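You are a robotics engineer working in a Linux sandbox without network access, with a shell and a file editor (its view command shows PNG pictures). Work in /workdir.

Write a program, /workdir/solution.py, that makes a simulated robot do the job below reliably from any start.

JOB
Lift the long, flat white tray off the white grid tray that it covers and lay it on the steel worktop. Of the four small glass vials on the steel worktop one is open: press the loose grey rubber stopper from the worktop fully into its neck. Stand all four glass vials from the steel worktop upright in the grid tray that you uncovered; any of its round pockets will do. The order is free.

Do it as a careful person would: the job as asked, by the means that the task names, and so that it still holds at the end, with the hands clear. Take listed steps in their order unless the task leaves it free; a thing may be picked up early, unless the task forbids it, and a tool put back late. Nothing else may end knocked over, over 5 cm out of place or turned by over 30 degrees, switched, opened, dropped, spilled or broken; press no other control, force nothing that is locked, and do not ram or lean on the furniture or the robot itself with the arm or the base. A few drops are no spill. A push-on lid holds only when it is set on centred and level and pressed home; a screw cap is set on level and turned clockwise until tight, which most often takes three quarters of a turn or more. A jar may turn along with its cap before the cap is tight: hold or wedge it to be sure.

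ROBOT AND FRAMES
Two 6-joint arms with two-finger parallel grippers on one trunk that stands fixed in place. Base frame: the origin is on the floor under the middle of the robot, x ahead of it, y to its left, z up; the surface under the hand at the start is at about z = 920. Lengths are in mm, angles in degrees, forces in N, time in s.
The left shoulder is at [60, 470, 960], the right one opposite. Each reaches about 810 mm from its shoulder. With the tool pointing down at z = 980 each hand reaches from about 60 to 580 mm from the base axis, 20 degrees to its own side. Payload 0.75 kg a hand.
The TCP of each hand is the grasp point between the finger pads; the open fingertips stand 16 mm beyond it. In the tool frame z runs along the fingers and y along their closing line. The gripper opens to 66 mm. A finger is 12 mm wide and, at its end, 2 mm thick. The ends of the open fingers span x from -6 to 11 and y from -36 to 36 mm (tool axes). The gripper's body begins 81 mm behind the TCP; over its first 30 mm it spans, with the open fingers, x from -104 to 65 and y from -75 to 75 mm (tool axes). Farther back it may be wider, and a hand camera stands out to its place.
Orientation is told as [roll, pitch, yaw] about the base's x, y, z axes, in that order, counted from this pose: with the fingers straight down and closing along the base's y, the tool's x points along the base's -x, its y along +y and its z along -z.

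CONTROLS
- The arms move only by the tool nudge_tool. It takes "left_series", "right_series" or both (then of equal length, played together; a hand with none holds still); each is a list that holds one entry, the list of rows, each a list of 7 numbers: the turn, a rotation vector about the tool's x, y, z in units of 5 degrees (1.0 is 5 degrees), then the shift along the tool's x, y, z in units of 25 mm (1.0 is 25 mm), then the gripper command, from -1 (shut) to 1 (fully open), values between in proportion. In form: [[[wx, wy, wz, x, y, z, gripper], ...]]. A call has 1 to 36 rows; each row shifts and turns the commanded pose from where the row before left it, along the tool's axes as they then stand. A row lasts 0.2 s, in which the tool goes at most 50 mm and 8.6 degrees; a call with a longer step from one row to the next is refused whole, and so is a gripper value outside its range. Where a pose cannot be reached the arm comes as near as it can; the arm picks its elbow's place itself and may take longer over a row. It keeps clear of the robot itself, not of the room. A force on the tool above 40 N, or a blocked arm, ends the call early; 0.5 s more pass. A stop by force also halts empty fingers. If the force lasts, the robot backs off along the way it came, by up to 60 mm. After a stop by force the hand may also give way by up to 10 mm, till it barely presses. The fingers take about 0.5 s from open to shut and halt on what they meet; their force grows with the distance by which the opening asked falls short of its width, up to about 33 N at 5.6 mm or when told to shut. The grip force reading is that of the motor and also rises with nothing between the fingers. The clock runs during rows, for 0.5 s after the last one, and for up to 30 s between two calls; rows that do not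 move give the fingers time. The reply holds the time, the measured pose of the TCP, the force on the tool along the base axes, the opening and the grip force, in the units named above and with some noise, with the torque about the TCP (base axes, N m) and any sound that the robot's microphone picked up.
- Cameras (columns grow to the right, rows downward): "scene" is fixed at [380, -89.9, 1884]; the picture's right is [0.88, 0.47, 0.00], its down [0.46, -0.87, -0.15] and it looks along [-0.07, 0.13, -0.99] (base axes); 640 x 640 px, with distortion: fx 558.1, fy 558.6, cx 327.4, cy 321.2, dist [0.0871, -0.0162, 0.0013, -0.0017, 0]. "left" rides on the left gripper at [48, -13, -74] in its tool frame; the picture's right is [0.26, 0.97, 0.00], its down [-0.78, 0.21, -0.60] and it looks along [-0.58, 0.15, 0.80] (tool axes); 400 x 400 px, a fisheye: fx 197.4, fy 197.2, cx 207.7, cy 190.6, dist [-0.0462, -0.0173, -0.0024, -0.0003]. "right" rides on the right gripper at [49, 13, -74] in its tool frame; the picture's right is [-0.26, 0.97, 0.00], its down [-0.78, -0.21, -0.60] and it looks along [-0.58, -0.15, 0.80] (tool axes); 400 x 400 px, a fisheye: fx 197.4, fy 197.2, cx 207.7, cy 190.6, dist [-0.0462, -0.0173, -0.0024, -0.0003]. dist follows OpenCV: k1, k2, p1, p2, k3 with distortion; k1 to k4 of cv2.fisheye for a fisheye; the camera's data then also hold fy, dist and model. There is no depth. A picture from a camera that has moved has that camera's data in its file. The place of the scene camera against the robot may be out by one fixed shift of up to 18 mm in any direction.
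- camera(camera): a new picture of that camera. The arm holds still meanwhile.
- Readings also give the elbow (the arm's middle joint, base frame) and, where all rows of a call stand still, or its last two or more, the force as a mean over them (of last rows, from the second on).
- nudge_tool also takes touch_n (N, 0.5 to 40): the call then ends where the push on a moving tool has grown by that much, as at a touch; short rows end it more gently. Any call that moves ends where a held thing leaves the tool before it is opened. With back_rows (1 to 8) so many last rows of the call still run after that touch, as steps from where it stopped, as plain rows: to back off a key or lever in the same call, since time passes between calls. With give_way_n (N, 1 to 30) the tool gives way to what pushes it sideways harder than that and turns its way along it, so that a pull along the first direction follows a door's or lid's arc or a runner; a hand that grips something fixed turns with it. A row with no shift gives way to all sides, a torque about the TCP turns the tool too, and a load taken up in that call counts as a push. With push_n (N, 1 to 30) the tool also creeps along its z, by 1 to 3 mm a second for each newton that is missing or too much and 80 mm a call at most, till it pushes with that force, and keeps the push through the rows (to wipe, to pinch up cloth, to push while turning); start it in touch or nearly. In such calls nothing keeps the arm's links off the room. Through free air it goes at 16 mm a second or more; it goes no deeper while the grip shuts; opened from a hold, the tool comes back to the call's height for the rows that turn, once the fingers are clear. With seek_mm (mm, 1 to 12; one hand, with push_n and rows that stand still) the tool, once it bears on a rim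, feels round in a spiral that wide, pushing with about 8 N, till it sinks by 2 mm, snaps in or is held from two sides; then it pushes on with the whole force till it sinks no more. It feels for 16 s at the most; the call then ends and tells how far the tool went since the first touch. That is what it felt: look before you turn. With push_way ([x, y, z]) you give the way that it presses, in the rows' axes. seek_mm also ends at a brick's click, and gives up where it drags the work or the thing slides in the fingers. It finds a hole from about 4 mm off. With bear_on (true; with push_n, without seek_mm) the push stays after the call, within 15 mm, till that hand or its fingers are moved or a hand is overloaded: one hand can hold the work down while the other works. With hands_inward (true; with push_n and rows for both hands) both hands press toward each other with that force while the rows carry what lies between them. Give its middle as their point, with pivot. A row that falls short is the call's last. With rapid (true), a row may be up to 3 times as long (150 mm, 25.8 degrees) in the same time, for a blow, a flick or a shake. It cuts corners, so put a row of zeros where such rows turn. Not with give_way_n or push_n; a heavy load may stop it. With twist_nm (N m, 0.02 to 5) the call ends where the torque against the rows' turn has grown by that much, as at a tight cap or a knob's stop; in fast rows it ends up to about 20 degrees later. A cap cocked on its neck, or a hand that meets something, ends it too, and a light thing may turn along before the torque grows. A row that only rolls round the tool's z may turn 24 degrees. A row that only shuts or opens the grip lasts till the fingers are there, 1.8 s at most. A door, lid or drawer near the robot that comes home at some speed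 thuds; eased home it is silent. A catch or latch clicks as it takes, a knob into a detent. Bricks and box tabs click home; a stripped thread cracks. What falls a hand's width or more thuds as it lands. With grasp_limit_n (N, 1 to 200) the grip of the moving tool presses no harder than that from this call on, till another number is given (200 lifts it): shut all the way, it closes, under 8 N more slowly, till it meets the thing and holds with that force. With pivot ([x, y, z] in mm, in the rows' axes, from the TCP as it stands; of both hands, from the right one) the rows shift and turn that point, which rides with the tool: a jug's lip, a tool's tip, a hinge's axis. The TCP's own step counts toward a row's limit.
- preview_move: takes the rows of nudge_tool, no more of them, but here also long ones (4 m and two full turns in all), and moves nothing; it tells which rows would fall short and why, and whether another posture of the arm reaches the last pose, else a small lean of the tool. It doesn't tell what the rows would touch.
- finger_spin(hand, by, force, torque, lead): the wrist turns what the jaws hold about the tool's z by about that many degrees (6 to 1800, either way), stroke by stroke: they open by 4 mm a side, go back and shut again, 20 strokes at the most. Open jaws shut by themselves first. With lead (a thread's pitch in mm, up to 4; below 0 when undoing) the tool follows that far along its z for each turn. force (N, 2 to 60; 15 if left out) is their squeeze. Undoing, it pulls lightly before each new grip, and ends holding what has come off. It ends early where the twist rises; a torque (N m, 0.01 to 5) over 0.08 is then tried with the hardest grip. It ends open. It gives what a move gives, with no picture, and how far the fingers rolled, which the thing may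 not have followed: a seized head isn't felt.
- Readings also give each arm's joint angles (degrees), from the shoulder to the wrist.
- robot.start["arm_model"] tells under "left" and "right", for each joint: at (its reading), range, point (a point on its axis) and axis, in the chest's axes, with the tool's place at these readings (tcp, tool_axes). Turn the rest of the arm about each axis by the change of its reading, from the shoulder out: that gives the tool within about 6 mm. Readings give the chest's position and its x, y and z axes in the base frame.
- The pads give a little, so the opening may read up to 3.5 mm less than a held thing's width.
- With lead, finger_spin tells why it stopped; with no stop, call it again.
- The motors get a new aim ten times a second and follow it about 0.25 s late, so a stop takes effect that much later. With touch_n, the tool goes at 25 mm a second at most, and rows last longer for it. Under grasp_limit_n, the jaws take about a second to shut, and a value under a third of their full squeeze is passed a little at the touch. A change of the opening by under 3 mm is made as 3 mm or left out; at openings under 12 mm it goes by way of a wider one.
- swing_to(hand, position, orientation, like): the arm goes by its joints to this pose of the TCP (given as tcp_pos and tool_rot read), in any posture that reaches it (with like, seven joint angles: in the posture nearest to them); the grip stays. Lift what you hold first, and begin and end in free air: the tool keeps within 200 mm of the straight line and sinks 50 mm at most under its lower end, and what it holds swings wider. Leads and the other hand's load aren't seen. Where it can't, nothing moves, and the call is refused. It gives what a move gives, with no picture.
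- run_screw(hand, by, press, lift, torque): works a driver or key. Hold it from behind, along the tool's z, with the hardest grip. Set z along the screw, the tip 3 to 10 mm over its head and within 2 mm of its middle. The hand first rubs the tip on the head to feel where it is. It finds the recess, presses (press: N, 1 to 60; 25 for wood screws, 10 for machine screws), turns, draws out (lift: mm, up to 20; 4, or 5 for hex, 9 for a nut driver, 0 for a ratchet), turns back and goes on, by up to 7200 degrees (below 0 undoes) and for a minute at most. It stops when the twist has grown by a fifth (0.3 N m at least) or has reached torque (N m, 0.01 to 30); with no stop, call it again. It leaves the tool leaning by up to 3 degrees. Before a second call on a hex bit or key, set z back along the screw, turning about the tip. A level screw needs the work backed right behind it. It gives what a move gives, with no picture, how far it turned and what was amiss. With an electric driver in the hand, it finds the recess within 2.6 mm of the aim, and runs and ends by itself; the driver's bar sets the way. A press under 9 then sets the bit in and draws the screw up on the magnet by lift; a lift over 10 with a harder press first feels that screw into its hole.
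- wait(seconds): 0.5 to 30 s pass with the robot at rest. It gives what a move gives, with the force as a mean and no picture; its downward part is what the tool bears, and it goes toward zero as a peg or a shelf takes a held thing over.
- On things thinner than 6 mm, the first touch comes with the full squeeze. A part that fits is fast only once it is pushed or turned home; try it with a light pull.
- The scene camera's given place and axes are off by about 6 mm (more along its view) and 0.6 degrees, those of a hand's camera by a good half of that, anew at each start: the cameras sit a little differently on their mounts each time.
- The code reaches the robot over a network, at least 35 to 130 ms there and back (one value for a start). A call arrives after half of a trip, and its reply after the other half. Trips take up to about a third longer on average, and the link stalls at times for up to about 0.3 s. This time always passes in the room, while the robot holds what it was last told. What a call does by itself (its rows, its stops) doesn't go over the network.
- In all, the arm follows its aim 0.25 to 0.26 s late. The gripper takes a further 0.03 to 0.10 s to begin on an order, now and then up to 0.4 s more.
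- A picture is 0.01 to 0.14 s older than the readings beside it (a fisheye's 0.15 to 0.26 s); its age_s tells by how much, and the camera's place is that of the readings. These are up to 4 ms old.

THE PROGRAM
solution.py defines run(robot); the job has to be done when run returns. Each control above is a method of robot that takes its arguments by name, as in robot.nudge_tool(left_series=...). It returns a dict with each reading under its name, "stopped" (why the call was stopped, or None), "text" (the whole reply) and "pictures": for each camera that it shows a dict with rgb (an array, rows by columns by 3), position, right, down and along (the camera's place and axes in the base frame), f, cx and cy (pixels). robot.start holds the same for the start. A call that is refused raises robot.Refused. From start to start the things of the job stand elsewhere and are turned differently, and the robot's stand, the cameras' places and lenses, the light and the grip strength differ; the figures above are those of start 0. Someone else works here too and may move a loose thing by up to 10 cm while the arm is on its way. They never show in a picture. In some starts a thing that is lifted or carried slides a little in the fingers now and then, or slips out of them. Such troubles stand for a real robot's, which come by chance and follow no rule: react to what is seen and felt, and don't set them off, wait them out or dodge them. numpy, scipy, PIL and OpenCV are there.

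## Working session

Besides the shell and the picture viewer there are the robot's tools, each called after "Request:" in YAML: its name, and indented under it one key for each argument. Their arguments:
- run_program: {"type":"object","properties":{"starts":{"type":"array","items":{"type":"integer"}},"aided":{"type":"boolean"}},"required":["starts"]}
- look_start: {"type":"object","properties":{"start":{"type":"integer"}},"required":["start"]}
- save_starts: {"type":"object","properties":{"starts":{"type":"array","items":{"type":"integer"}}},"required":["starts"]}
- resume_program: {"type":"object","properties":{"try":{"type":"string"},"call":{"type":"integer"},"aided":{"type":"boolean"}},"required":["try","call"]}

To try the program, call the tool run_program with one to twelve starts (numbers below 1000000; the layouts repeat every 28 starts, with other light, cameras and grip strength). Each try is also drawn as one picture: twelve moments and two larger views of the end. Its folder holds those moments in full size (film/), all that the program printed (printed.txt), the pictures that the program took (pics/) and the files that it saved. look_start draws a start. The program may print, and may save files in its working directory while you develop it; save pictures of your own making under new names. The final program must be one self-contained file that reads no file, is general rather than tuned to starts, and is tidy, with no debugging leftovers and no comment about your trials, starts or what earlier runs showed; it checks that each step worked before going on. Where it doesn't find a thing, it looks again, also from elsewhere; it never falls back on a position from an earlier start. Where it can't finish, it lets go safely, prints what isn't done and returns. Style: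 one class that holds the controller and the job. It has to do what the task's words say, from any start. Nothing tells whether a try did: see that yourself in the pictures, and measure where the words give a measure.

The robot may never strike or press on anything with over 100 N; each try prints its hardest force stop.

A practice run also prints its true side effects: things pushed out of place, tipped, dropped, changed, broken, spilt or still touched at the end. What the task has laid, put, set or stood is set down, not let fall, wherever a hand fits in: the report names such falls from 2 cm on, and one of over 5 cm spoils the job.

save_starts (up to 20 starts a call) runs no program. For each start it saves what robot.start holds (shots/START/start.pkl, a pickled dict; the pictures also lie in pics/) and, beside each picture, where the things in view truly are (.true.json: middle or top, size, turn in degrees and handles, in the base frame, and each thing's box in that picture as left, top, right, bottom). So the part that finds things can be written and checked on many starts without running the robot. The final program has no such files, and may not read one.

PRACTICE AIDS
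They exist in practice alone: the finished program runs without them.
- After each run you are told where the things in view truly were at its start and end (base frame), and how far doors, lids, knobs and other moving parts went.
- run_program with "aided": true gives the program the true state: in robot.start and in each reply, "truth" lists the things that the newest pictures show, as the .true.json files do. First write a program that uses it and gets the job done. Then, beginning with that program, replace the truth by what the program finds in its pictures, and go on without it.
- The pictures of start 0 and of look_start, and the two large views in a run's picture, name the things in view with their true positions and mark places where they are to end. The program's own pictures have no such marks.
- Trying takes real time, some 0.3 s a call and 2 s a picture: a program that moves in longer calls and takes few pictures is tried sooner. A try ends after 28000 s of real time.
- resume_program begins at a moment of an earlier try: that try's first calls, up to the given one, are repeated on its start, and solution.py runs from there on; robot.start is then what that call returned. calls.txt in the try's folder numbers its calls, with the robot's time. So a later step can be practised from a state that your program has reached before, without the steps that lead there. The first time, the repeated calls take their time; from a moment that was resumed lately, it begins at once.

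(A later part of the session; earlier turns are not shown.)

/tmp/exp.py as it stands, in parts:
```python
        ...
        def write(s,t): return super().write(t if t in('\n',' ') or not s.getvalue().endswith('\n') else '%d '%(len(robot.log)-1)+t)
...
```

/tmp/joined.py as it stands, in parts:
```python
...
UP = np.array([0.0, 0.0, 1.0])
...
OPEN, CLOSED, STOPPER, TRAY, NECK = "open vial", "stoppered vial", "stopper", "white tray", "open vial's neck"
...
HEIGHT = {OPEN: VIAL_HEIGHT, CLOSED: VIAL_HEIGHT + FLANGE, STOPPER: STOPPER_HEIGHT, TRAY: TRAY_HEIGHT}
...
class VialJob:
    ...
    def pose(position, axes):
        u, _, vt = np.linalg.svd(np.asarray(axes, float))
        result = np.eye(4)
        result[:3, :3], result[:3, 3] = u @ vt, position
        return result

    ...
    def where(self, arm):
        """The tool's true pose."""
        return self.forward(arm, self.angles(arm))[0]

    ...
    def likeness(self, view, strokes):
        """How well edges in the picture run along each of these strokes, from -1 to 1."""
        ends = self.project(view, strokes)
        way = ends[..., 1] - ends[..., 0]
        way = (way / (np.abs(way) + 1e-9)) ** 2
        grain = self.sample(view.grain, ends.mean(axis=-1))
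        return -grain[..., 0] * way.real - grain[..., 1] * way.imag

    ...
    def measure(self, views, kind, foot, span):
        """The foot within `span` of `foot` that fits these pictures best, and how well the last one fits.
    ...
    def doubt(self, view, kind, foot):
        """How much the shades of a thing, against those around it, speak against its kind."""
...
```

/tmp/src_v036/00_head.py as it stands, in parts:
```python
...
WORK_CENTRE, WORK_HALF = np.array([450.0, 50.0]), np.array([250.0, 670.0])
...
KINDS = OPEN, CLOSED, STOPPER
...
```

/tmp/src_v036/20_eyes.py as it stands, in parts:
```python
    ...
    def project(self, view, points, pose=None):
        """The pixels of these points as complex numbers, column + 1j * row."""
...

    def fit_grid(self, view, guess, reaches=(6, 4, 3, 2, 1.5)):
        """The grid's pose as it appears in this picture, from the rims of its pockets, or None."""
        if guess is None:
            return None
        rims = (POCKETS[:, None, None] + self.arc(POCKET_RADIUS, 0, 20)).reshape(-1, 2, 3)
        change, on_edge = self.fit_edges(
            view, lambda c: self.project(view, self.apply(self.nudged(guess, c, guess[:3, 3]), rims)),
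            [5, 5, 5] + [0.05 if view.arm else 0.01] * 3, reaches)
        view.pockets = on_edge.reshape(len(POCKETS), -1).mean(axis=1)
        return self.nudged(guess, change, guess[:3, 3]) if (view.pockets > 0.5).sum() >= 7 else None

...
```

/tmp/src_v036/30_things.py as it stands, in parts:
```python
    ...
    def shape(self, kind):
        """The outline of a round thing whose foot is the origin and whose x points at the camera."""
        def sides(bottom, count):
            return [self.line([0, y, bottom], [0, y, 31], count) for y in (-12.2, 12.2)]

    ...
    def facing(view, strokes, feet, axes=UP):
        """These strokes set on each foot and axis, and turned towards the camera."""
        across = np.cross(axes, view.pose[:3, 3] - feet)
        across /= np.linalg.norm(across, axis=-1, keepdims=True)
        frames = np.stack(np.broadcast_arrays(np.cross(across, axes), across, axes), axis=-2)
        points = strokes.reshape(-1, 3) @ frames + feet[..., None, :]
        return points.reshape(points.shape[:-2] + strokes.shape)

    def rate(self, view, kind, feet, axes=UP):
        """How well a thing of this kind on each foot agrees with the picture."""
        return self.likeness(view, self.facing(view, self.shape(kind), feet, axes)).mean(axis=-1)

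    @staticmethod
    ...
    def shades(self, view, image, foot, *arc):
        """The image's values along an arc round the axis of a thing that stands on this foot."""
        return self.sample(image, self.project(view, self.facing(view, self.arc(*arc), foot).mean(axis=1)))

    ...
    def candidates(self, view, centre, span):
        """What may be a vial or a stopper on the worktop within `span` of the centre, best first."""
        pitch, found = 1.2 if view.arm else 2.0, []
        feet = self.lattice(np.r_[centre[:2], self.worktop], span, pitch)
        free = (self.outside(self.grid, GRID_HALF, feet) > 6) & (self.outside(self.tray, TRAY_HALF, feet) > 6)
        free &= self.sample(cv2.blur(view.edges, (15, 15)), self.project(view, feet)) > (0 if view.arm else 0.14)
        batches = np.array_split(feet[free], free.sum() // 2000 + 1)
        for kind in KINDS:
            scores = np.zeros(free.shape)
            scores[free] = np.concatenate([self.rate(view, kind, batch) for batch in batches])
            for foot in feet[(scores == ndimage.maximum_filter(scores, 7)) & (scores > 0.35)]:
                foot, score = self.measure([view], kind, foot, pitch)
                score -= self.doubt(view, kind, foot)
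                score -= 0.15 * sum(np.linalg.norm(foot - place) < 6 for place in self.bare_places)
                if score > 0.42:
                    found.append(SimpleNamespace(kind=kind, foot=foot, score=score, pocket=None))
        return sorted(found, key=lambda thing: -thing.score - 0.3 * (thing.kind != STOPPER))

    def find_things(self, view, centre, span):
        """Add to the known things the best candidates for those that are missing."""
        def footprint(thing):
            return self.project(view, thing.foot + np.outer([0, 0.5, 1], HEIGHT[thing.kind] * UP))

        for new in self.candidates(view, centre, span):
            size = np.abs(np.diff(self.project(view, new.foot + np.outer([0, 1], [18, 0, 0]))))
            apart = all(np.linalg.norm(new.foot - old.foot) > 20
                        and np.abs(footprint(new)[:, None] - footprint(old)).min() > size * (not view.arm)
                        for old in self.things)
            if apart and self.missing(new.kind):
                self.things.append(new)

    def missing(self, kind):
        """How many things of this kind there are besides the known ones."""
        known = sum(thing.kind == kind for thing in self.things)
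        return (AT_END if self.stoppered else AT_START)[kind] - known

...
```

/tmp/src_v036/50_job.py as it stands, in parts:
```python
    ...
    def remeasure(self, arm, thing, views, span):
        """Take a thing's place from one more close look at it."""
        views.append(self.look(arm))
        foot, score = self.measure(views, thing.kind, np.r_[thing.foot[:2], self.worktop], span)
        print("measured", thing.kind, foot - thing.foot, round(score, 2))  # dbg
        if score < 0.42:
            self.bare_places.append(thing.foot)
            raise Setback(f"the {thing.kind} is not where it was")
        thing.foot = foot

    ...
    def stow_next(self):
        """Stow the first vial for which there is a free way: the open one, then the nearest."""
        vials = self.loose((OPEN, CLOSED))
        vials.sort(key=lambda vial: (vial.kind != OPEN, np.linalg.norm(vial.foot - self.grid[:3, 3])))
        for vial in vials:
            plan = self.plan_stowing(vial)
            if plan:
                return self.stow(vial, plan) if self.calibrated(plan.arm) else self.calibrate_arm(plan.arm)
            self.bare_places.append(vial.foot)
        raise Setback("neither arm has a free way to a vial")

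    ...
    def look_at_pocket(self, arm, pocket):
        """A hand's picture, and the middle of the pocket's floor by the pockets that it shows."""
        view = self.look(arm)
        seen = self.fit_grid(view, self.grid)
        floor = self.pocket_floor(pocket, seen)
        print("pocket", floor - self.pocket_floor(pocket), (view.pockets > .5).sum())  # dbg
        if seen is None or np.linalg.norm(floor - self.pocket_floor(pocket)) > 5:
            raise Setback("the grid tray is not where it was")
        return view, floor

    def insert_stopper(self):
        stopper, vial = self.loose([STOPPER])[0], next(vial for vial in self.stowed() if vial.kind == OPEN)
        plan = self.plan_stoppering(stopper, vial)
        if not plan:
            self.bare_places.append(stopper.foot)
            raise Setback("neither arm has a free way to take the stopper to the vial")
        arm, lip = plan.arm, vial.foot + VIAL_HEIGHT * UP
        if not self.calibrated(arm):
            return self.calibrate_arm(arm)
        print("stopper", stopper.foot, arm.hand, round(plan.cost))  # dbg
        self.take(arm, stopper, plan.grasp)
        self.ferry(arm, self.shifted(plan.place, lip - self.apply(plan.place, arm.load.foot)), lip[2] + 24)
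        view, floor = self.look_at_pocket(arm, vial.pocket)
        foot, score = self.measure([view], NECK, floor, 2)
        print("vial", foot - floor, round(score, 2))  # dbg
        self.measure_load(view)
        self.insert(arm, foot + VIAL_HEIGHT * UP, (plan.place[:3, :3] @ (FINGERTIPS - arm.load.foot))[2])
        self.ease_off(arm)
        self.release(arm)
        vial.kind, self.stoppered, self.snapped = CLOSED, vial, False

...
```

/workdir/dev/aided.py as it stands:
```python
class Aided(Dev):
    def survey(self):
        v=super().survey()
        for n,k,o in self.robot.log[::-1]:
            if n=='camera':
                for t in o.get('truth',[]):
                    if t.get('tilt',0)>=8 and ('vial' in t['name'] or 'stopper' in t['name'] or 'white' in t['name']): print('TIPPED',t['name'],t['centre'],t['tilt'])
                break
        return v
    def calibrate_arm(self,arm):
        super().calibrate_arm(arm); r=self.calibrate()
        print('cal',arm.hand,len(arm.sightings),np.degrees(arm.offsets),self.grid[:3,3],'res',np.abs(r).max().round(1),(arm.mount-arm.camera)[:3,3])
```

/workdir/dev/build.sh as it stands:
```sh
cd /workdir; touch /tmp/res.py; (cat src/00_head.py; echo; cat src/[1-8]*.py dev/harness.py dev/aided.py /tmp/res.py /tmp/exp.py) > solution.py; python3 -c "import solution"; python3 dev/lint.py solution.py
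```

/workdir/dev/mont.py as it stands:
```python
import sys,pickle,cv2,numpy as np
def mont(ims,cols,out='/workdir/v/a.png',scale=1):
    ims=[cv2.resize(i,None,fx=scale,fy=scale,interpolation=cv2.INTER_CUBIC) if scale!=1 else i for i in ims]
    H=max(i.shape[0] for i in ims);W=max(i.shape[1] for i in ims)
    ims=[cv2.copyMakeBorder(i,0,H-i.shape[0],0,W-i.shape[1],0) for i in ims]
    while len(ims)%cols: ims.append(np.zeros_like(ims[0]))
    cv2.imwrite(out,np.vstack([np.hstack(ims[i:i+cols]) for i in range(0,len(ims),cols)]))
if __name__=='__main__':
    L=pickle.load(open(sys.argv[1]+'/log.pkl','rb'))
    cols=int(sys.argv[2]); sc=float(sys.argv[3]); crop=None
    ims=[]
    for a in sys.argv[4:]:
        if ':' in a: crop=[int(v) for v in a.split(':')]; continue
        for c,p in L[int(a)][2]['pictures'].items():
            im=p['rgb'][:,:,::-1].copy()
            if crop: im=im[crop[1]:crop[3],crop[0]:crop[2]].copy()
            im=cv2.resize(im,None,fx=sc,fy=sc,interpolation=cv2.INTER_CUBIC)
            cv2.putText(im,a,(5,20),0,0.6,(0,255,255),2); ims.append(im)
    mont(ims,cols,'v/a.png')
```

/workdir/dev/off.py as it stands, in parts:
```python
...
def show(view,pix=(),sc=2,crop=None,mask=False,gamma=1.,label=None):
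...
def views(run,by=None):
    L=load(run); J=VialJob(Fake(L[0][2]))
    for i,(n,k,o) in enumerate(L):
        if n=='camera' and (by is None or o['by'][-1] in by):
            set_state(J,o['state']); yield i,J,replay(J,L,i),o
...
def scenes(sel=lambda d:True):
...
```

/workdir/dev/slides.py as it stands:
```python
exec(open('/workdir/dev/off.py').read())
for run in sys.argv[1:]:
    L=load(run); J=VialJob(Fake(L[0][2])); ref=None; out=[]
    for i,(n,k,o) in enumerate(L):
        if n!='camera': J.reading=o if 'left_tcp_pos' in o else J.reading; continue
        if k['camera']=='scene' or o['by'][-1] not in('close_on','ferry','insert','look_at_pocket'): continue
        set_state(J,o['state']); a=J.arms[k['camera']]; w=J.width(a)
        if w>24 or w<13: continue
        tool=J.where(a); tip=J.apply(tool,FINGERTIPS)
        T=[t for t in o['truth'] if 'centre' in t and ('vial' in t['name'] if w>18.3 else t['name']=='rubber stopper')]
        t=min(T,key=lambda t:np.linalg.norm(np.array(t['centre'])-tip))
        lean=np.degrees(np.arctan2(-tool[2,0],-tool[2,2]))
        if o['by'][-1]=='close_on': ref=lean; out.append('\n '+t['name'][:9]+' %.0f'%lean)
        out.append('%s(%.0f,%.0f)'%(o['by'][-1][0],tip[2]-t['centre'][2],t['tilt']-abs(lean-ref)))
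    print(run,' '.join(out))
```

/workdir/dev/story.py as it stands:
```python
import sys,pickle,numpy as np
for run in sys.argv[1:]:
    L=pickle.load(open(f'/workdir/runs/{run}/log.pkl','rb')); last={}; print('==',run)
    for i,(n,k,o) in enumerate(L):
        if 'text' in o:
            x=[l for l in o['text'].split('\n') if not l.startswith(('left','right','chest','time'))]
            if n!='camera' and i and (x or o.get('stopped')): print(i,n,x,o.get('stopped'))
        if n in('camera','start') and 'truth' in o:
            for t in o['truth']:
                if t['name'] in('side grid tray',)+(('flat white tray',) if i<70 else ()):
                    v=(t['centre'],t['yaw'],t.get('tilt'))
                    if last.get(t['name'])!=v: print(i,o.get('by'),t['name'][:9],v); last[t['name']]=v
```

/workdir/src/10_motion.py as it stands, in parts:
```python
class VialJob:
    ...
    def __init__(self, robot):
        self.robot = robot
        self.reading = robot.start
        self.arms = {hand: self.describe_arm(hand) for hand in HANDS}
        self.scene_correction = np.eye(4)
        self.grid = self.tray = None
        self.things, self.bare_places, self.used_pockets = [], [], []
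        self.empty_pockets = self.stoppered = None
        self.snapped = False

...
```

View /workdir/v/a.png

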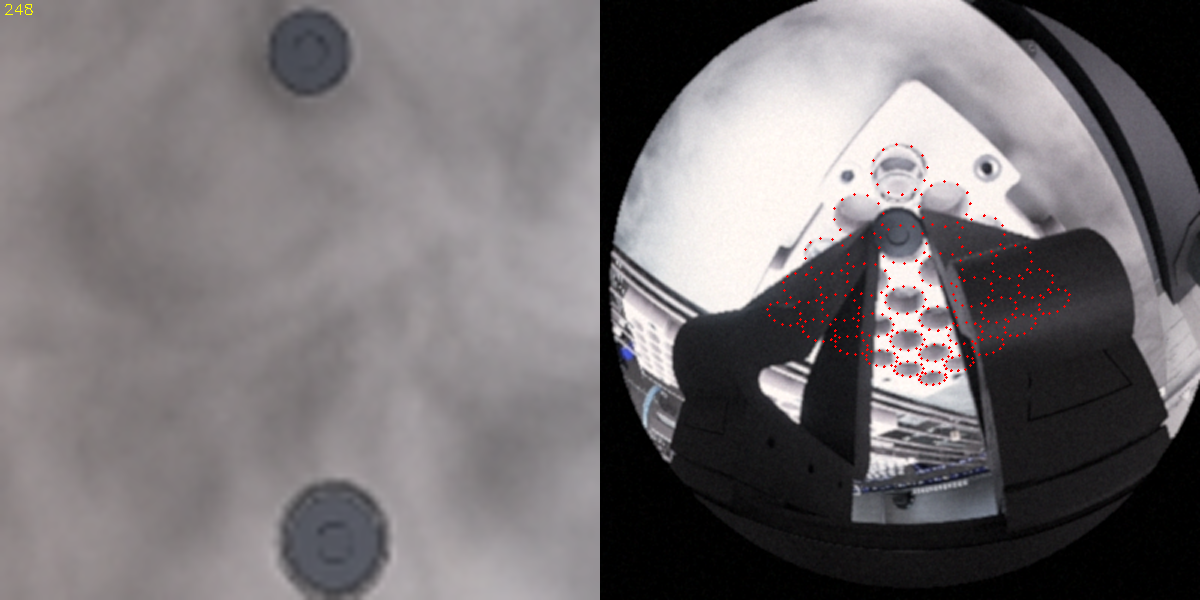

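```bash
cd /workdir; cat > dev/sub.py <<'E'
def sub(p,a,b):
    p='/workdir/src/'+p; s=open(p).read(); assert s.count(a)==1,(p,a,s.count(a)); open(p,'w').write(s.replace(a,b))
def between(p,a,b,new):
    p='/workdir/src/'+p; s=open(p).read(); i=s.index(a); j=s.index(b,i) if b else len(s); open(p,'w').write(s[:i]+new+s[j:])
E
python3 - <<'E'
exec(open('dev/sub.py').read())
sub('30_things.py','''        return sorted(found, key=lambda thing: -thing.score - 0.3 * (thing.kind != STOPPER))
''','''        return sorted(found, key=lambda thing: -thing.score)
''')
between('30_things.py','    def find_things(','    def missing(','''    def find_things(self, view, centre, span):
        """Add to the known things those candidates that together make up the missing ones best."""
        def apart(one, other):
            pixels = [self.project(view, thing.foot + np.outer([0, 0.5, 1], HEIGHT[thing.kind] * UP))
                      for thing in (one, other)]
            size = np.abs(np.diff(self.project(view, one.foot + np.outer([0, 1], [18, 0, 0]))))
            return (np.linalg.norm(one.foot - other.foot) > 20
                    and np.abs(pixels[0][:, None] - pixels[1]).min() > size * (not view.arm))

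        sets = [[]]
        for new in self.candidates(view, centre, span)[:14]:
            sets += [chosen + [new] for chosen in sets if all(apart(new, old) for old in self.things + chosen)
                     and sum(old.kind == new.kind for old in chosen) < self.missing(new.kind)]
        self.things += max(sets, key=lambda chosen: sum(new.score - 0.2 - 0.15 * (new.kind == STOPPER) for new in chosen))

''')
sub('20_eyes.py','def fit_grid(self, view, guess, reaches=(6, 4, 3, 2, 1.5)):','def fit_grid(self, view, guess, reaches=(6, 4, 3, 2, 1.5), least=7):')
sub('20_eyes.py','(view.pockets > 0.5).sum() >= 7 else None','(view.pockets > 0.5).sum() >= least else None')
sub('50_job.py','seen = self.fit_grid(view, self.grid)\n','seen = self.fit_grid(view, self.grid, least=4)\n')
E
cat dev/ds_add.py dev/t_find.py; python3 dev/ds_add.py $(ls runs | grep -E "^03[056]"); (python3 dev/t_find.py 0 > /tmp/f0.txt & python3 dev/t_find.py 1 > /tmp/f1.txt; wait); tail -n 12 /tmp/f0.txt /tmp/f1.txt | cut -c1-200
```

```text
exec(open('/workdir/dev/off.py').read())
out=pickle.load(open('/tmp/scenes.pkl','rb'))
for run in sys.argv[1:]:
    if any(d['run'].startswith(run+':') for d in out): continue
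    for i,J,v,o in views(run,['locate_grid']):
        if 'truth' not in o: break
        T=[t for t in o['truth'] if 'centre' in t]; G=[t for t in T if t['name']=='side grid tray'][0]
        if not any('white' in t['name'] for t in T): continue
        M=J.pose(np.array(G['centre'])+[0,0,14],J.turn(np.radians(G['yaw']+90)*UP))
        g=J.fit_grid(v,J.spot_grid(v,M,(40,40),[0],np.arange(-4,5,2)),(2,1.5,1.5))
        if g is None: print('nofit',run,i); continue
        out.append(dict(run=f'{run}:{i}',pic=v.picture,corr=M@np.linalg.inv(g)@J.scene_correction,grid=M,T=T,parked=True))
pickle.dump(out,open('/tmp/scenes.pkl','wb')); print(len(out))
exec(open('/workdir/dev/off.py').read())
t0=time.time(); N=0; lo={k:[] for k in KINDS}; hi={k:[] for k in KINDS}; ims=[]
part=int(sys.argv[1])
for n,(d,J,v) in enumerate(scenes()):
    if (d['parked'] and n%4>1) or n%2!=part: continue
    N+=1
    tr=[(k,f) for k,f in d['tr'] if d['parked'] or not (np.percentile(J.shades(v,v.gray,f,22,20,24),10)<0.6*np.percentile(J.shades(v,v.gray,f,22,20,24),80) or np.median(J.shades(v,v.gray,f,30,20,24))<75)]
    hid=[f for k,f in d['tr'] if not any(f is g for _,g in tr)]
    C=[c for c in J.candidates(v,WORK_CENTRE,WORK_HALF) if all(np.linalg.norm(c.foot-h)>30 for h in hid)]
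    J.candidates=lambda *a:C
    J.things=[]; J.missing=lambda k:sum(kk==k for kk,f in tr)+(k==STOPPER)-sum(t.kind==k for t in J.things)
    J.find_things(v,0,0); del J.candidates
    msg=[]
    for k,f in tr:
        m=[t for t in J.things if t.kind==k and np.linalg.norm(t.foot-f)<6]
        if m: lo[k].append(m[0].score); m[0].ok=True
        else: msg.append(f'MISS {k} {f[:2]}')
    for t in J.things:
        if not hasattr(t,'ok'):
            hi[t.kind].append(t.score)
            if t.score>0.62: msg.append(f'false {t.kind} {(t.foot)[:2].round()} {t.score:.2f}')
    if msg: print(d['run'],msg)
print((time.time()-t0)/N)
for k in KINDS: print(k,len(lo[k]),np.percentile(lo[k],[0,5,50]),'false',len(hi[k]),np.sort(hi[k])[::-1][:6])
474
==> /tmp/f0.txt <==
030_start11:345 ['false stopper [297.  -0.] 0.86']
2.2650176532128277
open vial 73 [ 0.62  0.68  0.78] false 0 []
stoppered vial 278 [ 0.46  0.74  0.83] false 0 []
stopper 106 [ 0.67  0.74  0.83] false 29 [ 0.86  0.58  0.58  0.55  0.55  0.51]

==> /tmp/f1.txt <==
s101 ['MISS stoppered vial [ 360. -250.]', 'false stopper [ 350. -272.] 0.80']
030_start11:368 ['false stopper [297.  -1.] 0.84']
2.1455561764100017
open vial 71 [ 0.66  0.68  0.77] false 0 []
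stoppered vial 283 [ 0.56  0.76  0.83] false 1 [ 0.43]
stopper 108 [ 0.7   0.74  0.83] false 31 [ 0.84  0.8   0.54  0.54  0.53  0.51]
```

```bash
cd /workdir; python3 - <<'E'
exec(open('dev/sub.py').read())
sub('30_things.py','''        """How well a thing of this kind on each foot agrees with the picture."""
        return self.likeness(view, self.facing(view, self.shape(kind), feet, axes)).mean(axis=-1)
''','''        """How well a thing of this kind on each foot agrees with the picture; seen end on, it shows no sides."""
        strokes, sight = self.shape(kind), feet - view.pose[:3, 3]
        slant = np.linalg.norm(np.cross(axes, sight), axis=-1) / np.linalg.norm(sight, axis=-1)
        weights = np.where(strokes[:, 0, 2] == strokes[:, 1, 2], 1, np.minimum(1, (slant[..., None] / 0.15) ** 2))
        return np.average(self.likeness(view, self.facing(view, strokes, feet, axes)), axis=-1, weights=weights)
''')
sub('30_things.py','''score -= 0.15 * sum(np.linalg.norm(foot - place) < 6 for place in self.bare_places)''','''score -= 0.15 * sum(old.kind == kind and np.linalg.norm(foot - old.foot) < 6 for old in self.mistaken)''')
sub('00_head.py','self.things, self.bare_places, self.used_pockets','self.things, self.mistaken, self.used_pockets')
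sub('50_job.py','self.bare_places.append(thing.foot)','self.mistaken.append(thing)')
sub('50_job.py','self.bare_places.append(vial.foot)','self.mistaken.append(vial)')
sub('50_job.py','self.bare_places.append(stopper.foot)','self.mistaken.append(stopper)')
E
cat > dev/t_find.py <<'E'
exec(open('/workdir/dev/off.py').read())
t0=time.time(); N=0; lo={k:[] for k in KINDS}; hi={k:[] for k in KINDS}; cross={k:[] for k in KINDS}
part=int(sys.argv[1])
for n,(d,J,v) in enumerate(scenes(lambda d:d['parked'] or d['run'][0]=='s')):
    if (d['parked'] and n%6>1) or n%2!=part or any(t.get('tilt',0)>20 for t in d['T']): continue
    N+=1
    tr=[(k,f) for k,f in d['tr'] if d['parked'] or not (np.percentile(J.shades(v,v.gray,f,22,20,24),10)<0.6*np.percentile(J.shades(v,v.gray,f,22,20,24),80) or np.median(J.shades(v,v.gray,f,30,20,24))<75)]
    hid=[f for k,f in d['tr'] if not any(f is g for _,g in tr)]
    C=[c for c in J.candidates(v,WORK_CENTRE,WORK_HALF) if all(np.linalg.norm(c.foot-h)>30 for h in hid)]
    J.candidates=lambda *a:C
    J.things=[]; J.missing=lambda k:sum(kk==k for kk,f in tr)-sum(t.kind==k for t in J.things)
    J.find_things(v,0,0); del J.candidates
    msg=[]
    for k,f in tr:
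        m=[t for t in J.things if t.kind==k and np.linalg.norm(t.foot-f)<6]
        if m: lo[k].append(m[0].score)
        else: msg.append(f'MISS {k} {f[:2]}')
    for c in C:
        if not any(c is t for t in J.things): (cross if any(np.linalg.norm(c.foot-f)<30 for k,f in tr) else hi)[c.kind].append(c.score)
    if msg: print(d['run'],msg)
print((time.time()-t0)/N)
for k in KINDS: print(k,len(lo[k]),np.percentile(lo[k],[0,5,50]),'false',len(hi[k]),np.sort(hi[k])[::-1][:4],'on others',len(cross[k]),np.sort(cross[k])[::-1][:4])
E
(python3 dev/t_find.py 0 > /tmp/f0.txt & python3 dev/t_find.py 1 > /tmp/f1.txt; wait); tail -n 12 /tmp/f0.txt /tmp/f1.txt | cut -c1-200
```

```text
==> /tmp/f0.txt <==

==> /tmp/f1.txt <==Traceback (most recent call last):
  File "<stdin>", line 11, in <module>
  File "<string>", line 2, in sub
AssertionError: ('/workdir/src/00_head.py', 'self.things, self.bare_places, self.used_pockets', 0)
Traceback (most recent call last):
  File "/workdir/dev/t_find.py", line 9, in <module>
    C=[c for c in J.candidates(v,WORK_CENTRE,WORK_HALF) if all(np.linalg.norm(c.foot-h)>30 for h in hid)]
                  ~~~~~~~~~~~~^^^^^^^^^^^^^^^^^^^^^^^^^
  File "/tmp/joined.py", line 679, in candidates
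    score -= 0.15 * sum(old.kind == kind and np.linalg.norm(foot - old.foot) < 6 for old in self.mistaken)
                                                                                            ^^^^^^^^^^^^^
AttributeError: 'VialJob' object has no attribute 'mistaken'
Traceback (most recent call last):
  File "/workdir/dev/t_find.py", line 9, in <module>
    C=[c for c in J.candidates(v,WORK_CENTRE,WORK_HALF) if all(np.linalg.norm(c.foot-h)>30 for h in hid)]
                  ~~~~~~~~~~~~^^^^^^^^^^^^^^^^^^^^^^^^^
  File "/tmp/joined.py", line 679, in candidates
    score -= 0.15 * sum(old.kind == kind and np.linalg.norm(foot - old.foot) < 6 for old in self.mistaken)
                                                                                            ^^^^^^^^^^^^^
AttributeError: 'VialJob' object has no attribute 'mistaken'
```

```bash
cd /workdir; sed -i 's/self\.bare_places, self\.used_pockets/self.mistaken, self.used_pockets/' src/10_motion.py src/00_head.py; python3 - <<'E'
exec(open('dev/sub.py').read())
sub('50_job.py','self.bare_places.append(thing.foot)','self.mistaken.append(thing)')
sub('50_job.py','self.bare_places.append(vial.foot)','self.mistaken.append(vial)')
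sub('50_job.py','self.bare_places.append(stopper.foot)','self.mistaken.append(stopper)')
E
grep -n "bare_places" src/*; (python3 dev/t_find.py 0 > /tmp/f0.txt & python3 dev/t_find.py 1 > /tmp/f1.txt; wait); tail -n 12 /tmp/f0.txt /tmp/f1.txt | cut -c1-200
```

```text
==> /tmp/f0.txt <==
2.4825592286807976
open vial 58 [ 0.62  0.68  0.78] false 2 [ 0.47  0.46] on others 2 [ 0.48  0.45]
stoppered vial 213 [ 0.64  0.73  0.83] false 7 [ 0.46  0.45  0.45  0.44] on others 46 [ 0.76  0.72  0.71  0.71]
stopper 75 [ 0.7   0.74  0.82] false 24 [ 0.57  0.55  0.51  0.51] on others 174 [ 0.84  0.82  0.81  0.81]

==> /tmp/f1.txt <==
2.4627272742135182
open vial 56 [ 0.66  0.67  0.76] false 4 [ 0.55  0.44  0.43  0.42] on others 3 [ 0.47  0.45  0.44]
stoppered vial 216 [ 0.56  0.73  0.84] false 5 [ 0.43  0.43  0.42  0.42] on others 46 [ 0.77  0.72  0.72  0.69]
stopper 79 [ 0.71  0.74  0.82] false 25 [ 0.58  0.54  0.53  0.51] on others 178 [ 0.86  0.85  0.83  0.82]
```

```bash
cd /workdir; sh dev/build.sh; cat > dev/slid.py <<'E'
import subprocess,re,os,sys
runs=sorted(r for r in os.listdir('runs') if r.startswith(sys.argv[1]))
out=subprocess.run(['python3','dev/slides.py',*runs],capture_output=True,text=True).stdout
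run=None
for l in out.split('\n'):
    if l.startswith(sys.argv[1]): run=l.split()[0]; continue
    v=re.findall(r'\((-?\d+),(-?\d+)\)',l)
    if len(v)>1:
        a=[int(x) for x,y in v]; b=[abs(int(y)) for x,y in v]
        if max(a)-min(a)>=3 or max(b)>=3: print(run,l)
for r in runs:
    for l in open(f'runs/{r}/out.txt'):
        w=l.split()
        if len(w)>3 and ((w[1]=='insert' and (w[2]!='0' or float(w[4])>1.5)) or (w[1]=='above' and abs(float(w[3]))>2) or (w[1:3]==['tray','above'] and abs(float(w[3]))>2.5)): print(r,l.strip()[:90])
E
```

```text
(no output)
```

Request:
run_program:
  starts: [35,36,63,64,91,92,147,148]
  aided: true

```text
start 35: the program ran to its end; ended at 569 s after 366 calls; force stops 0; side effects: none; picture: runs/037_start35/film.png
truly, at the start (base frame, mm): flat white tray middle [430.0, 50.0, 957.0], turned -90.0 degrees; steel worktop top [426.0, 197.0, 920.0], turned -90.0 degrees; glass vial middle [546.0, -258.0, 944.0], turned -87.0 degrees; side grid tray middle [430.0, 50.0, 934.0], turned -90.0 degrees; stoppered vial middle [530.0, 250.0, 944.0], turned -90.0 degrees; stoppered vial middle [520.0, -150.0, 944.0], turned -90.0 degrees; stoppered vial middle [360.0, -250.0, 944.0], turned -90.0 degrees; rubber stopper middle [360.0, -250.0, 966.0], turned -90.0 degrees; rubber stopper middle [330.0, -150.0, 925.0], turned -90.0 degrees; rubber stopper middle [520.0, -150.0, 966.0], turned -90.0 degrees; rubber stopper middle [530.0, 250.0, 966.0], turned -90.0 degrees
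truly, at the end (base frame, mm): flat white tray middle [361.0, 369.0, 929.0], turned -90.0 degrees; steel worktop top [426.0, 197.0, 920.0], turned -90.0 degrees; glass vial middle [358.0, -30.0, 956.0], turned -55.0 degrees; side grid tray middle [430.0, 50.0, 934.0], turned -90.0 degrees; stoppered vial middle [466.0, 131.0, 956.0], turned -106.0 degrees; stoppered vial middle [430.0, -32.0, 956.0], turned -74.0 degrees; stoppered vial middle [503.0, -31.0, 956.0], turned -81.0 degrees; rubber stopper middle [358.0, -30.0, 978.0], turned -82.0 degrees; rubber stopper middle [466.0, 131.0, 978.0], turned -106.0 degrees; rubber stopper middle [430.0, -32.0, 978.0], turned -74.0 degrees; rubber stopper middle [503.0, -31.0, 978.0], turned -81.0 degrees
truly, parts that move: lane stop peg slides from 0 (shut) to 25 (open) mm: 0 at the start, 0 to 0 on the way, 0 at the end; main switch turns from 0 (shut) to 60 (open) degrees: 60 at the start, 60 to 60 on the way, 60 at the end; infeed switch turns from 0 (shut) to 60 (open) degrees: 0 at the start, 0 to 0 on the way, 0 at the end

start 36: the program ran to its end; ended at 553 s after 342 calls; force stops 0; side effects: none; picture: runs/037_start36/film.png
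truly, at the start (base frame, mm): flat white tray middle [430.0, 150.0, 957.0], turned -90.0 degrees; steel worktop top [427.0, 297.0, 920.0], turned -90.0 degrees; glass vial middle [449.0, -41.0, 944.0], turned 58.0 degrees; side grid tray middle [430.0, 150.0, 934.0], turned -90.0 degrees; stoppered vial middle [530.0, 350.0, 944.0], turned -90.0 degrees; stoppered vial middle [520.0, -50.0, 944.0], turned -90.0 degrees; stoppered vial middle [360.0, -150.0, 944.0], turned -90.0 degrees; rubber stopper middle [360.0, -150.0, 966.0], turned -90.0 degrees; rubber stopper middle [330.0, -50.0, 925.0], turned -90.0 degrees; rubber stopper middle [520.0, -50.0, 966.0], turned -90.0 degrees; rubber stopper middle [530.0, 350.0, 966.0], turned -90.0 degrees
truly, at the end (base frame, mm): flat white tray middle [361.0, 470.0, 929.0], turned -90.0 degrees; steel worktop top [427.0, 297.0, 920.0], turned -90.0 degrees; glass vial middle [357.0, 69.0, 956.0], turned 75.0 degrees; side grid tray middle [430.0, 150.0, 934.0], turned -90.0 degrees; stoppered vial middle [502.0, 232.0, 956.0], turned -103.0 degrees; stoppered vial middle [430.0, 69.0, 956.0], turned -95.0 degrees; stoppered vial middle [502.0, 70.0, 956.0], turned -58.0 degrees; rubber stopper middle [357.0, 69.0, 978.0], turned -80.0 degrees; rubber stopper middle [430.0, 69.0, 978.0], turned -95.0 degrees; steel dish middle [330.0, -510.0, 929.0], turned -90.0 degrees; rubber stopper middle [502.0, 232.0, 978.0], turned -103.0 degrees; rubber stopper middle [502.0, 70.0, 978.0], turned -58.0 degrees
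truly, parts that move: lane stop peg slides from 0 (shut) to 25 (open) mm: 0 at the start, 0 to 0 on the way, 0 at the end; infeed switch turns from 0 (shut) to 60 (open) degrees: 0 at the start, 0 to 0 on the way, 0 at the end; main switch turns from 0 (shut) to 60 (open) degrees: 60 at the start, 60 to 60 on the way, 60 at the end

start 63: the program ran to its end; ended at 565 s after 343 calls; force stops 0; side effects: none; picture: runs/037_start63/film.png
truly, at the start (base frame, mm): flat white tray middle [430.0, 50.0, 957.0], turned -90.0 degrees; steel worktop top [426.0, 197.0, 920.0], turned -90.0 degrees; glass vial middle [546.0, -258.0, 944.0], turned -87.0 degrees; side grid tray middle [430.0, 50.0, 934.0], turned -90.0 degrees; stoppered vial middle [530.0, 250.0, 944.0], turned -90.0 degrees; stoppered vial middle [520.0, -150.0, 944.0], turned -90.0 degrees; stoppered vial middle [360.0, -250.0, 944.0], turned -90.0 degrees; rubber stopper middle [360.0, -250.0, 966.0], turned -90.0 degrees; rubber stopper middle [330.0, -150.0, 925.0], turned -90.0 degrees; rubber stopper middle [520.0, -150.0, 966.0], turned -90.0 degrees; rubber stopper middle [530.0, 250.0, 966.0], turned -90.0 degrees
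truly, at the end (base frame, mm): flat white tray middle [363.0, 390.0, 929.0], turned -90.0 degrees; steel worktop top [426.0, 197.0, 920.0], turned -90.0 degrees; glass vial middle [358.0, -30.0, 956.0], turned -55.0 degrees; side grid tray middle [430.0, 50.0, 934.0], turned -90.0 degrees; stoppered vial middle [467.0, 130.0, 956.0], turned -106.0 degrees; stoppered vial middle [431.0, -32.0, 956.0], turned -75.0 degrees; stoppered vial middle [503.0, -32.0, 956.0], turned -82.0 degrees; rubber stopper middle [358.0, -30.0, 978.0], turned -83.0 degrees; rubber stopper middle [467.0, 130.0, 978.0], turned -106.0 degrees; rubber stopper middle [431.0, -32.0, 978.0], turned -75.0 degrees; rubber stopper middle [503.0, -32.0, 978.0], turned -82.0 degrees
truly, parts that move: lane stop peg slides from 0 (shut) to 25 (open) mm: 0 at the start, 0 to 0 on the way, 0 at the end; main switch turns from 0 (shut) to 60 (open) degrees: 60 at the start, 60 to 60 on the way, 60 at the end; infeed switch turns from 0 (shut) to 60 (open) degrees: 0 at the start, 0 to 0 on the way, 0 at the end

start 64: the program ran to its end; ended at 710 s after 368 calls; force stops 0; side effects: none; picture: runs/037_start64/film.png
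truly, at the start (base frame, mm): flat white tray middle [430.0, 150.0, 957.0], turned -90.0 degrees; steel worktop top [426.0, 297.0, 920.0], turned -90.0 degrees; glass vial middle [449.0, -41.0, 944.0], turned 58.0 degrees; side grid tray middle [430.0, 150.0, 934.0], turned -90.0 degrees; stoppered vial middle [530.0, 350.0, 944.0], turned -90.0 degrees; stoppered vial middle [520.0, -50.0, 944.0], turned -90.0 degrees; stoppered vial middle [360.0, -150.0, 944.0], turned -90.0 degrees; rubber stopper middle [360.0, -150.0, 966.0], turned -90.0 degrees; rubber stopper middle [330.0, -50.0, 925.0], turned -90.0 degrees; rubber stopper middle [520.0, -50.0, 966.0], turned -90.0 degrees; rubber stopper middle [530.0, 350.0, 966.0], turned -90.0 degrees
truly, at the end (base frame, mm): flat white tray middle [361.0, 471.0, 929.0], turned -90.0 degrees; steel worktop top [426.0, 297.0, 920.0], turned -90.0 degrees; glass vial middle [449.0, -41.0, 944.0], turned 58.0 degrees; side grid tray middle [430.0, 150.0, 934.0], turned -90.0 degrees; stoppered vial middle [502.0, 231.0, 956.0], turned -103.0 degrees; stoppered vial middle [357.0, 70.0, 956.0], turned -71.0 degrees; stoppered vial middle [430.0, 68.0, 956.0], turned -100.0 degrees; rubber stopper middle [357.0, 70.0, 978.0], turned -71.0 degrees; rubber stopper middle [330.0, -50.0, 925.0], turned -90.0 degrees; rubber stopper middle [430.0, 68.0, 978.0], turned -100.0 degrees; steel dish middle [330.0, -510.0, 929.0], turned -90.0 degrees; rubber stopper middle [502.0, 231.0, 978.0], turned -103.0 degrees
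truly, parts that move: lane stop peg slides from 0 (shut) to 25 (open) mm: 0 at the start, 0 to 0 on the way, 0 at the end; infeed switch turns from 0 (shut) to 60 (open) degrees: 0 at the start, 0 to 0 on the way, 0 at the end; main switch turns from 0 (shut) to 60 (open) degrees: 60 at the start, 60 to 60 on the way, 60 at the end; outfeed switch turns from 0 (shut) to 60 (open) degrees: 0 at the start, 0 to 0 on the way, 0 at the end; fill button slides from 0 (shut) to 4 (open) mm: -0 at the start, -0 to -0 on the way, -0 at the end; doser plunger slides from 0 (shut) to 20 (open) mm: -0 at the start, -0 to -0 on the way, -0 at the end
101 Setback: the open vial is not where it was
276 Setback: no loose open vial was found
368 Not done: only 3 of the four vials stand in the grid
368 Not done: the stopper is not pressed home

start 91: the program ran to its end; ended at 548 s after 340 calls; force stops 0; side effects: none; picture: runs/037_start91/film.png
truly, at the start (base frame, mm): flat white tray middle [430.0, 50.0, 957.0], turned -90.0 degrees; steel worktop top [427.0, 197.0, 920.0], turned -90.0 degrees; glass vial middle [546.0, -258.0, 944.0], turned -87.0 degrees; side grid tray middle [430.0, 50.0, 934.0], turned -90.0 degrees; stoppered vial middle [530.0, 250.0, 944.0], turned -90.0 degrees; stoppered vial middle [520.0, -150.0, 944.0], turned -90.0 degrees; stoppered vial middle [360.0, -250.0, 944.0], turned -90.0 degrees; rubber stopper middle [360.0, -250.0, 966.0], turned -90.0 degrees; rubber stopper middle [330.0, -150.0, 925.0], turned -90.0 degrees; rubber stopper middle [520.0, -150.0, 966.0], turned -90.0 degrees; rubber stopper middle [530.0, 250.0, 966.0], turned -90.0 degrees
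truly, at the end (base frame, mm): flat white tray middle [364.0, 371.0, 929.0], turned -90.0 degrees; steel worktop top [427.0, 197.0, 920.0], turned -90.0 degrees; glass vial middle [358.0, -30.0, 956.0], turned -55.0 degrees; side grid tray middle [430.0, 50.0, 934.0], turned -90.0 degrees; stoppered vial middle [466.0, 132.0, 956.0], turned -106.0 degrees; stoppered vial middle [430.0, -32.0, 956.0], turned -74.0 degrees; stoppered vial middle [504.0, -32.0, 956.0], turned -82.0 degrees; rubber stopper middle [358.0, -30.0, 978.0], turned -81.0 degrees; rubber stopper middle [466.0, 132.0, 978.0], turned -106.0 degrees; rubber stopper middle [430.0, -32.0, 978.0], turned -74.0 degrees; rubber stopper middle [504.0, -32.0, 978.0], turned -82.0 degrees
truly, parts that move: lane stop peg slides from 0 (shut) to 25 (open) mm: 0 at the start, 0 to 0 on the way, 0 at the end; main switch turns from 0 (shut) to 60 (open) degrees: 60 at the start, 60 to 60 on the way, 60 at the end

start 92: the program ran to its end; ended at 562 s after 339 calls; force stops 0; side effects: none; picture: runs/037_start92/film.png
truly, at the start (base frame, mm): flat white tray middle [430.0, 150.0, 957.0], turned -90.0 degrees; steel worktop top [427.0, 297.0, 920.0], turned -90.0 degrees; glass vial middle [449.0, -41.0, 944.0], turned 58.0 degrees; side grid tray middle [430.0, 150.0, 934.0], turned -90.0 degrees; stoppered vial middle [530.0, 350.0, 944.0], turned -90.0 degrees; stoppered vial middle [520.0, -50.0, 944.0], turned -90.0 degrees; stoppered vial middle [360.0, -150.0, 944.0], turned -90.0 degrees; rubber stopper middle [360.0, -150.0, 966.0], turned -90.0 degrees; rubber stopper middle [330.0, -50.0, 925.0], turned -90.0 degrees; rubber stopper middle [520.0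, -50.0, 966.0], turned -90.0 degrees; rubber stopper middle [530.0, 350.0, 966.0], turned -90.0 degrees
truly, at the end (base frame, mm): flat white tray middle [363.0, 490.0, 929.0], turned -90.0 degrees; steel worktop top [427.0, 297.0, 920.0], turned -90.0 degrees; glass vial middle [358.0, 69.0, 956.0], turned 73.0 degrees; side grid tray middle [430.0, 150.0, 934.0], turned -90.0 degrees; stoppered vial middle [503.0, 231.0, 956.0], turned -91.0 degrees; stoppered vial middle [430.0, 70.0, 956.0], turned -95.0 degrees; stoppered vial middle [502.0, 69.0, 956.0], turned -58.0 degrees; rubber stopper middle [358.0, 69.0, 978.0], turned -81.0 degrees; rubber stopper middle [430.0, 70.0, 978.0], turned -95.0 degrees; steel dish middle [330.0, -510.0, 929.0], turned -90.0 degrees; rubber stopper middle [503.0, 231.0, 978.0], turned -91.0 degrees; rubber stopper middle [502.0, 69.0, 978.0], turned -58.0 degrees
truly, parts that move: lane stop peg slides from 0 (shut) to 25 (open) mm: 0 at the start, 0 to 0 on the way, 0 at the end; infeed switch turns from 0 (shut) to 60 (open) degrees: 0 at the start, 0 to 0 on the way, 0 at the end; main switch turns from 0 (shut) to 60 (open) degrees: 60 at the start, 60 to 60 on the way, 60 at the end

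start 147: the program ran to its end; ended at 583 s after 368 calls; force stops 0; side effects: none; picture: runs/037_start147/film.png
truly, at the start (base frame, mm): flat white tray middle [430.0, 50.0, 957.0], turned -90.0 degrees; steel worktop top [426.0, 197.0, 920.0], turned -90.0 degrees; glass vial middle [546.0, -258.0, 944.0], turned -87.0 degrees; side grid tray middle [430.0, 50.0, 934.0], turned -90.0 degrees; stoppered vial middle [530.0, 250.0, 944.0], turned -90.0 degrees; stoppered vial middle [520.0, -150.0, 944.0], turned -90.0 degrees; stoppered vial middle [360.0, -250.0, 944.0], turned -90.0 degrees; rubber stopper middle [330.0, -150.0, 925.0], turned -90.0 degrees; rubber stopper middle [360.0, -250.0, 966.0], turned -90.0 degrees; rubber stopper middle [520.0, -150.0, 966.0], turned -90.0 degrees; rubber stopper middle [530.0, 250.0, 966.0], turned -90.0 degrees
truly, at the end (base frame, mm): flat white tray middle [362.0, 370.0, 929.0], turned -90.0 degrees; steel worktop top [426.0, 197.0, 920.0], turned -90.0 degrees; glass vial middle [358.0, -30.0, 956.0], turned -56.0 degrees; side grid tray middle [430.0, 50.0, 934.0], turned -90.0 degrees; stoppered vial middle [467.0, 130.0, 956.0], turned -105.0 degrees; stoppered vial middle [431.0, -30.0, 956.0], turned -60.0 degrees; stoppered vial middle [503.0, -32.0, 956.0], turned -69.0 degrees; rubber stopper middle [358.0, -30.0, 978.0], turned -83.0 degrees; rubber stopper middle [467.0, 130.0, 978.0], turned -105.0 degrees; rubber stopper middle [431.0, -30.0, 978.0], turned -60.0 degrees; rubber stopper middle [503.0, -32.0, 978.0], turned -69.0 degrees
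truly, parts that move: lane stop peg slides from 0 (shut) to 25 (open) mm: 0 at the start, 0 to 0 on the way, 0 at the end; main switch turns from 0 (shut) to 60 (open) degrees: 60 at the start, 60 to 60 on the way, 60 at the end; infeed switch turns from 0 (shut) to 60 (open) degrees: 0 at the start, 0 to 0 on the way, 0 at the end

start 148: the program ran to its end; ended at 595 s after 360 calls; force stops 0; side effects: none; picture: runs/037_start148/film.png
truly, at the start (base frame, mm): flat white tray middle [430.0, 150.0, 957.0], turned -90.0 degrees; steel worktop top [427.0, 297.0, 920.0], turned -90.0 degrees; glass vial middle [449.0, -41.0, 944.0], turned 58.0 degrees; side grid tray middle [430.0, 150.0, 934.0], turned -90.0 degrees; stoppered vial middle [530.0, 350.0, 944.0], turned -90.0 degrees; stoppered vial middle [520.0, -50.0, 944.0], turned -90.0 degrees; stoppered vial middle [360.0, -150.0, 944.0], turned -90.0 degrees; rubber stopper middle [360.0, -150.0, 966.0], turned -90.0 degrees; rubber stopper middle [330.0, -50.0, 925.0], turned -90.0 degrees; rubber stopper middle [520.0, -50.0, 966.0], turned -90.0 degrees; rubber stopper middle [530.0, 350.0, 966.0], turned -90.0 degrees
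truly, at the end (base frame, mm): flat white tray middle [362.0, 470.0, 929.0], turned -90.0 degrees; steel worktop top [427.0, 297.0, 920.0], turned -90.0 degrees; glass vial middle [357.0, 69.0, 956.0], turned 79.0 degrees; side grid tray middle [430.0, 150.0, 934.0], turned -90.0 degrees; stoppered vial middle [503.0, 231.0, 956.0], turned -103.0 degrees; stoppered vial middle [429.0, 68.0, 956.0], turned -95.0 degrees; stoppered vial middle [503.0, 69.0, 956.0], turned -58.0 degrees; rubber stopper middle [357.0, 69.0, 978.0], turned -80.0 degrees; rubber stopper middle [429.0, 68.0, 978.0], turned -95.0 degrees; steel dish middle [330.0, -510.0, 929.0], turned -90.0 degrees; rubber stopper middle [503.0, 231.0, 978.0], turned -103.0 degrees; rubber stopper middle [503.0, 69.0, 978.0], turned -58.0 degrees
truly, parts that move: lane stop peg slides from 0 (shut) to 25 (open) mm: 0 at the start, 0 to 0 on the way, 0 at the end; infeed switch turns from 0 (shut) to 60 (open) degrees: 0 at the start, 0 to 0 on the way, 0 at the end; main switch turns from 0 (shut) to 60 (open) degrees: 60 at the start, 60 to 60 on the way, 60 at the end
100 Setback: the open vial is not where it was
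```

```bash
cd /workdir; python3 dev/slid.py 037
```

```text
037_start148 62 tray above 4.989984608043073 [ 367.47  467.02  919.27] 6.551344898951751
```

```bash
cd /workdir; grep -E "^(9[0-9]|10[0-9]) " runs/037_start64/out.txt runs/037_start148/out.txt -h| cut -c1-150;  python3 dev/story.py 037_start148 | cut -c1-140 | head -9; python3 - <<'E'
exec(open('dev/off.py').read())
ims=[]
for run,idx in (('037_start64',(98,101,105,261,262,263)),('037_start148',(100,107))):
  for i,J,v,o in views(run):
    if i in idx:
        G=np.array([t for t in o['truth'] if t['name']=='side grid tray'][0]['centre']); T=[t for t in o['truth'] if t['name']=='glass vial' and t['centre'][0]<700]
        f=np.r_[np.array(T[0]['centre'][:2])+J.grid[:2,3]-G[:2],J.worktop]; f2,s=J.measure([v],OPEN,f,8)
        print(run,i,T[0]['centre'],f2-f,round(s,2),J.doubt(v,OPEN,f2))
        p=J.project(v,f+24*UP); r=75 if v.arm else 25
        ims.append(show(v,sc=150/r,crop=(int(p.real)-r,int(p.imag)-r,int(p.real)+r,int(p.imag)+r),label=i))
        ims.append(show(v,[J.project(v,J.facing(v,J.shape(OPEN),f2).mean(1))],sc=150/r,crop=(int(p.real)-r,int(p.imag)-r,int(p.real)+r,int(p.imag)+r),label=i))
mont(ims,4)
E
```

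```text
95 cal right 5 [-1.28 -0.15 -0.1   2.82  0.27  2.08] [ 434.89  149.81  948.03] res 1.1 [ 1.73  3.35 -1.87]
98 tray [ 370.61  470.92  920.03] 0.94 30
98 filled [] 0.01
98 survey stoppered 522,-51 0.87; stoppered 537,348 0.86; stoppered 362,-150 0.84; open vial 452,-42 0.82; stopper 332,-48 0.76;
98 stow open vial [451.8  -41.6  920.03] right 0 34
101 measured open vial [ 0.4  0.2  0. ] 0.36
101 Setback: the open vial is not where it was
105 tray [ 370.61  470.92  920.03] 0.94 30
105 filled [] 0.01
105 survey stoppered 522,-51 0.87; stoppered 537,348 0.86; stoppered 362,-150 0.83; stopper 332,-48 0.74; open vial 452,-42 0.67;
105 stow open vial [451.8  -41.8  920.03] right 0 34
108 measured open vial [ 0.4  0.6  0. ] 0.48
94 cal right 5 [-1.38 -0.07 -0.04  2.77  0.28  2.21] [ 435.52  148.72  947.54] res 0.9 [ 4.23  0.23 -1.79]
97 tray [ 370.21  470.09  919.54] 0.78 30
97 filled [] 0.02
97 survey stoppered 524,-52 0.85; stoppered 537,348 0.84; open vial 452,-42 0.83; stopper 333,-50 0.82; stoppered 365,-150 0.68;
97 stow open vial [452.2  -41.8  919.54] right 0 34
100 measured open vial [ 12.   12.6   0. ] 0.02
100 Setback: the open vial is not where it was
104 tray [ 370.21  470.09  919.54] 0.77 30
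104 filled [] 0.02
104 survey stoppered 537,348 0.85; stoppered 524,-52 0.85; stopper 333,-50 0.82; open vial 517,-93 0.71; stoppered 363,-149 0.67;
104 stow open vial [516.6  -93.   919.54] right 0 47
107 measured open vial [ 1.8 -1.2  0. ] 0.83
== 037_start148
0 None flat whit ([430.0, 150.0, 957.0], -90.0, 0)
0 None side grid ([430.0, 150.0, 934.0], -90.0, 0)
49 ['uncover_grid', 'close_on'] flat whit ([431.0, 150.0, 957.0], -90.0, 0)
52 ['step', 'uncover_grid'] flat whit ([429.0, 150.0, 965.0], -90.0, 1)
55 ['step', 'uncover_grid'] flat whit ([362.0, 470.0, 971.0], -90.0, 3)
58 ['step', 'uncover_grid'] flat whit ([362.0, 470.0, 936.0], -90.0, 3)
64 ['step', 'uncover_grid'] flat whit ([362.0, 470.0, 930.0], -90.0, 1)
69 ['survey', 'locate_grid'] flat whit ([362.0, 470.0, 929.0], -90.0, 0)
037_start64 98 [449.0, -41.0, 944.0] [-2.  -0.6  0. ] 0.82 0.0
037_start64 101 [449.0, -41.0, 944.0] [-1.8 -0.2  0. ] 0.36 0.45002115
037_start64 105 [449.0, -41.0, 944.0] [-2.2 -0.6  0. ] 0.82 0.0
037_start64 261 [449.0, -41.0, 944.0] [ 5.4 -3.6  0. ] 0.0 0.6303334
037_start148 100 [515.0, -92.0, 944.0] [-2.4 -0.4  0. ] 0.73 0.007656336
037_start148 107 [515.0, -92.0, 944.0] [-2.  -0.8  0. ] 0.83 0.0
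```

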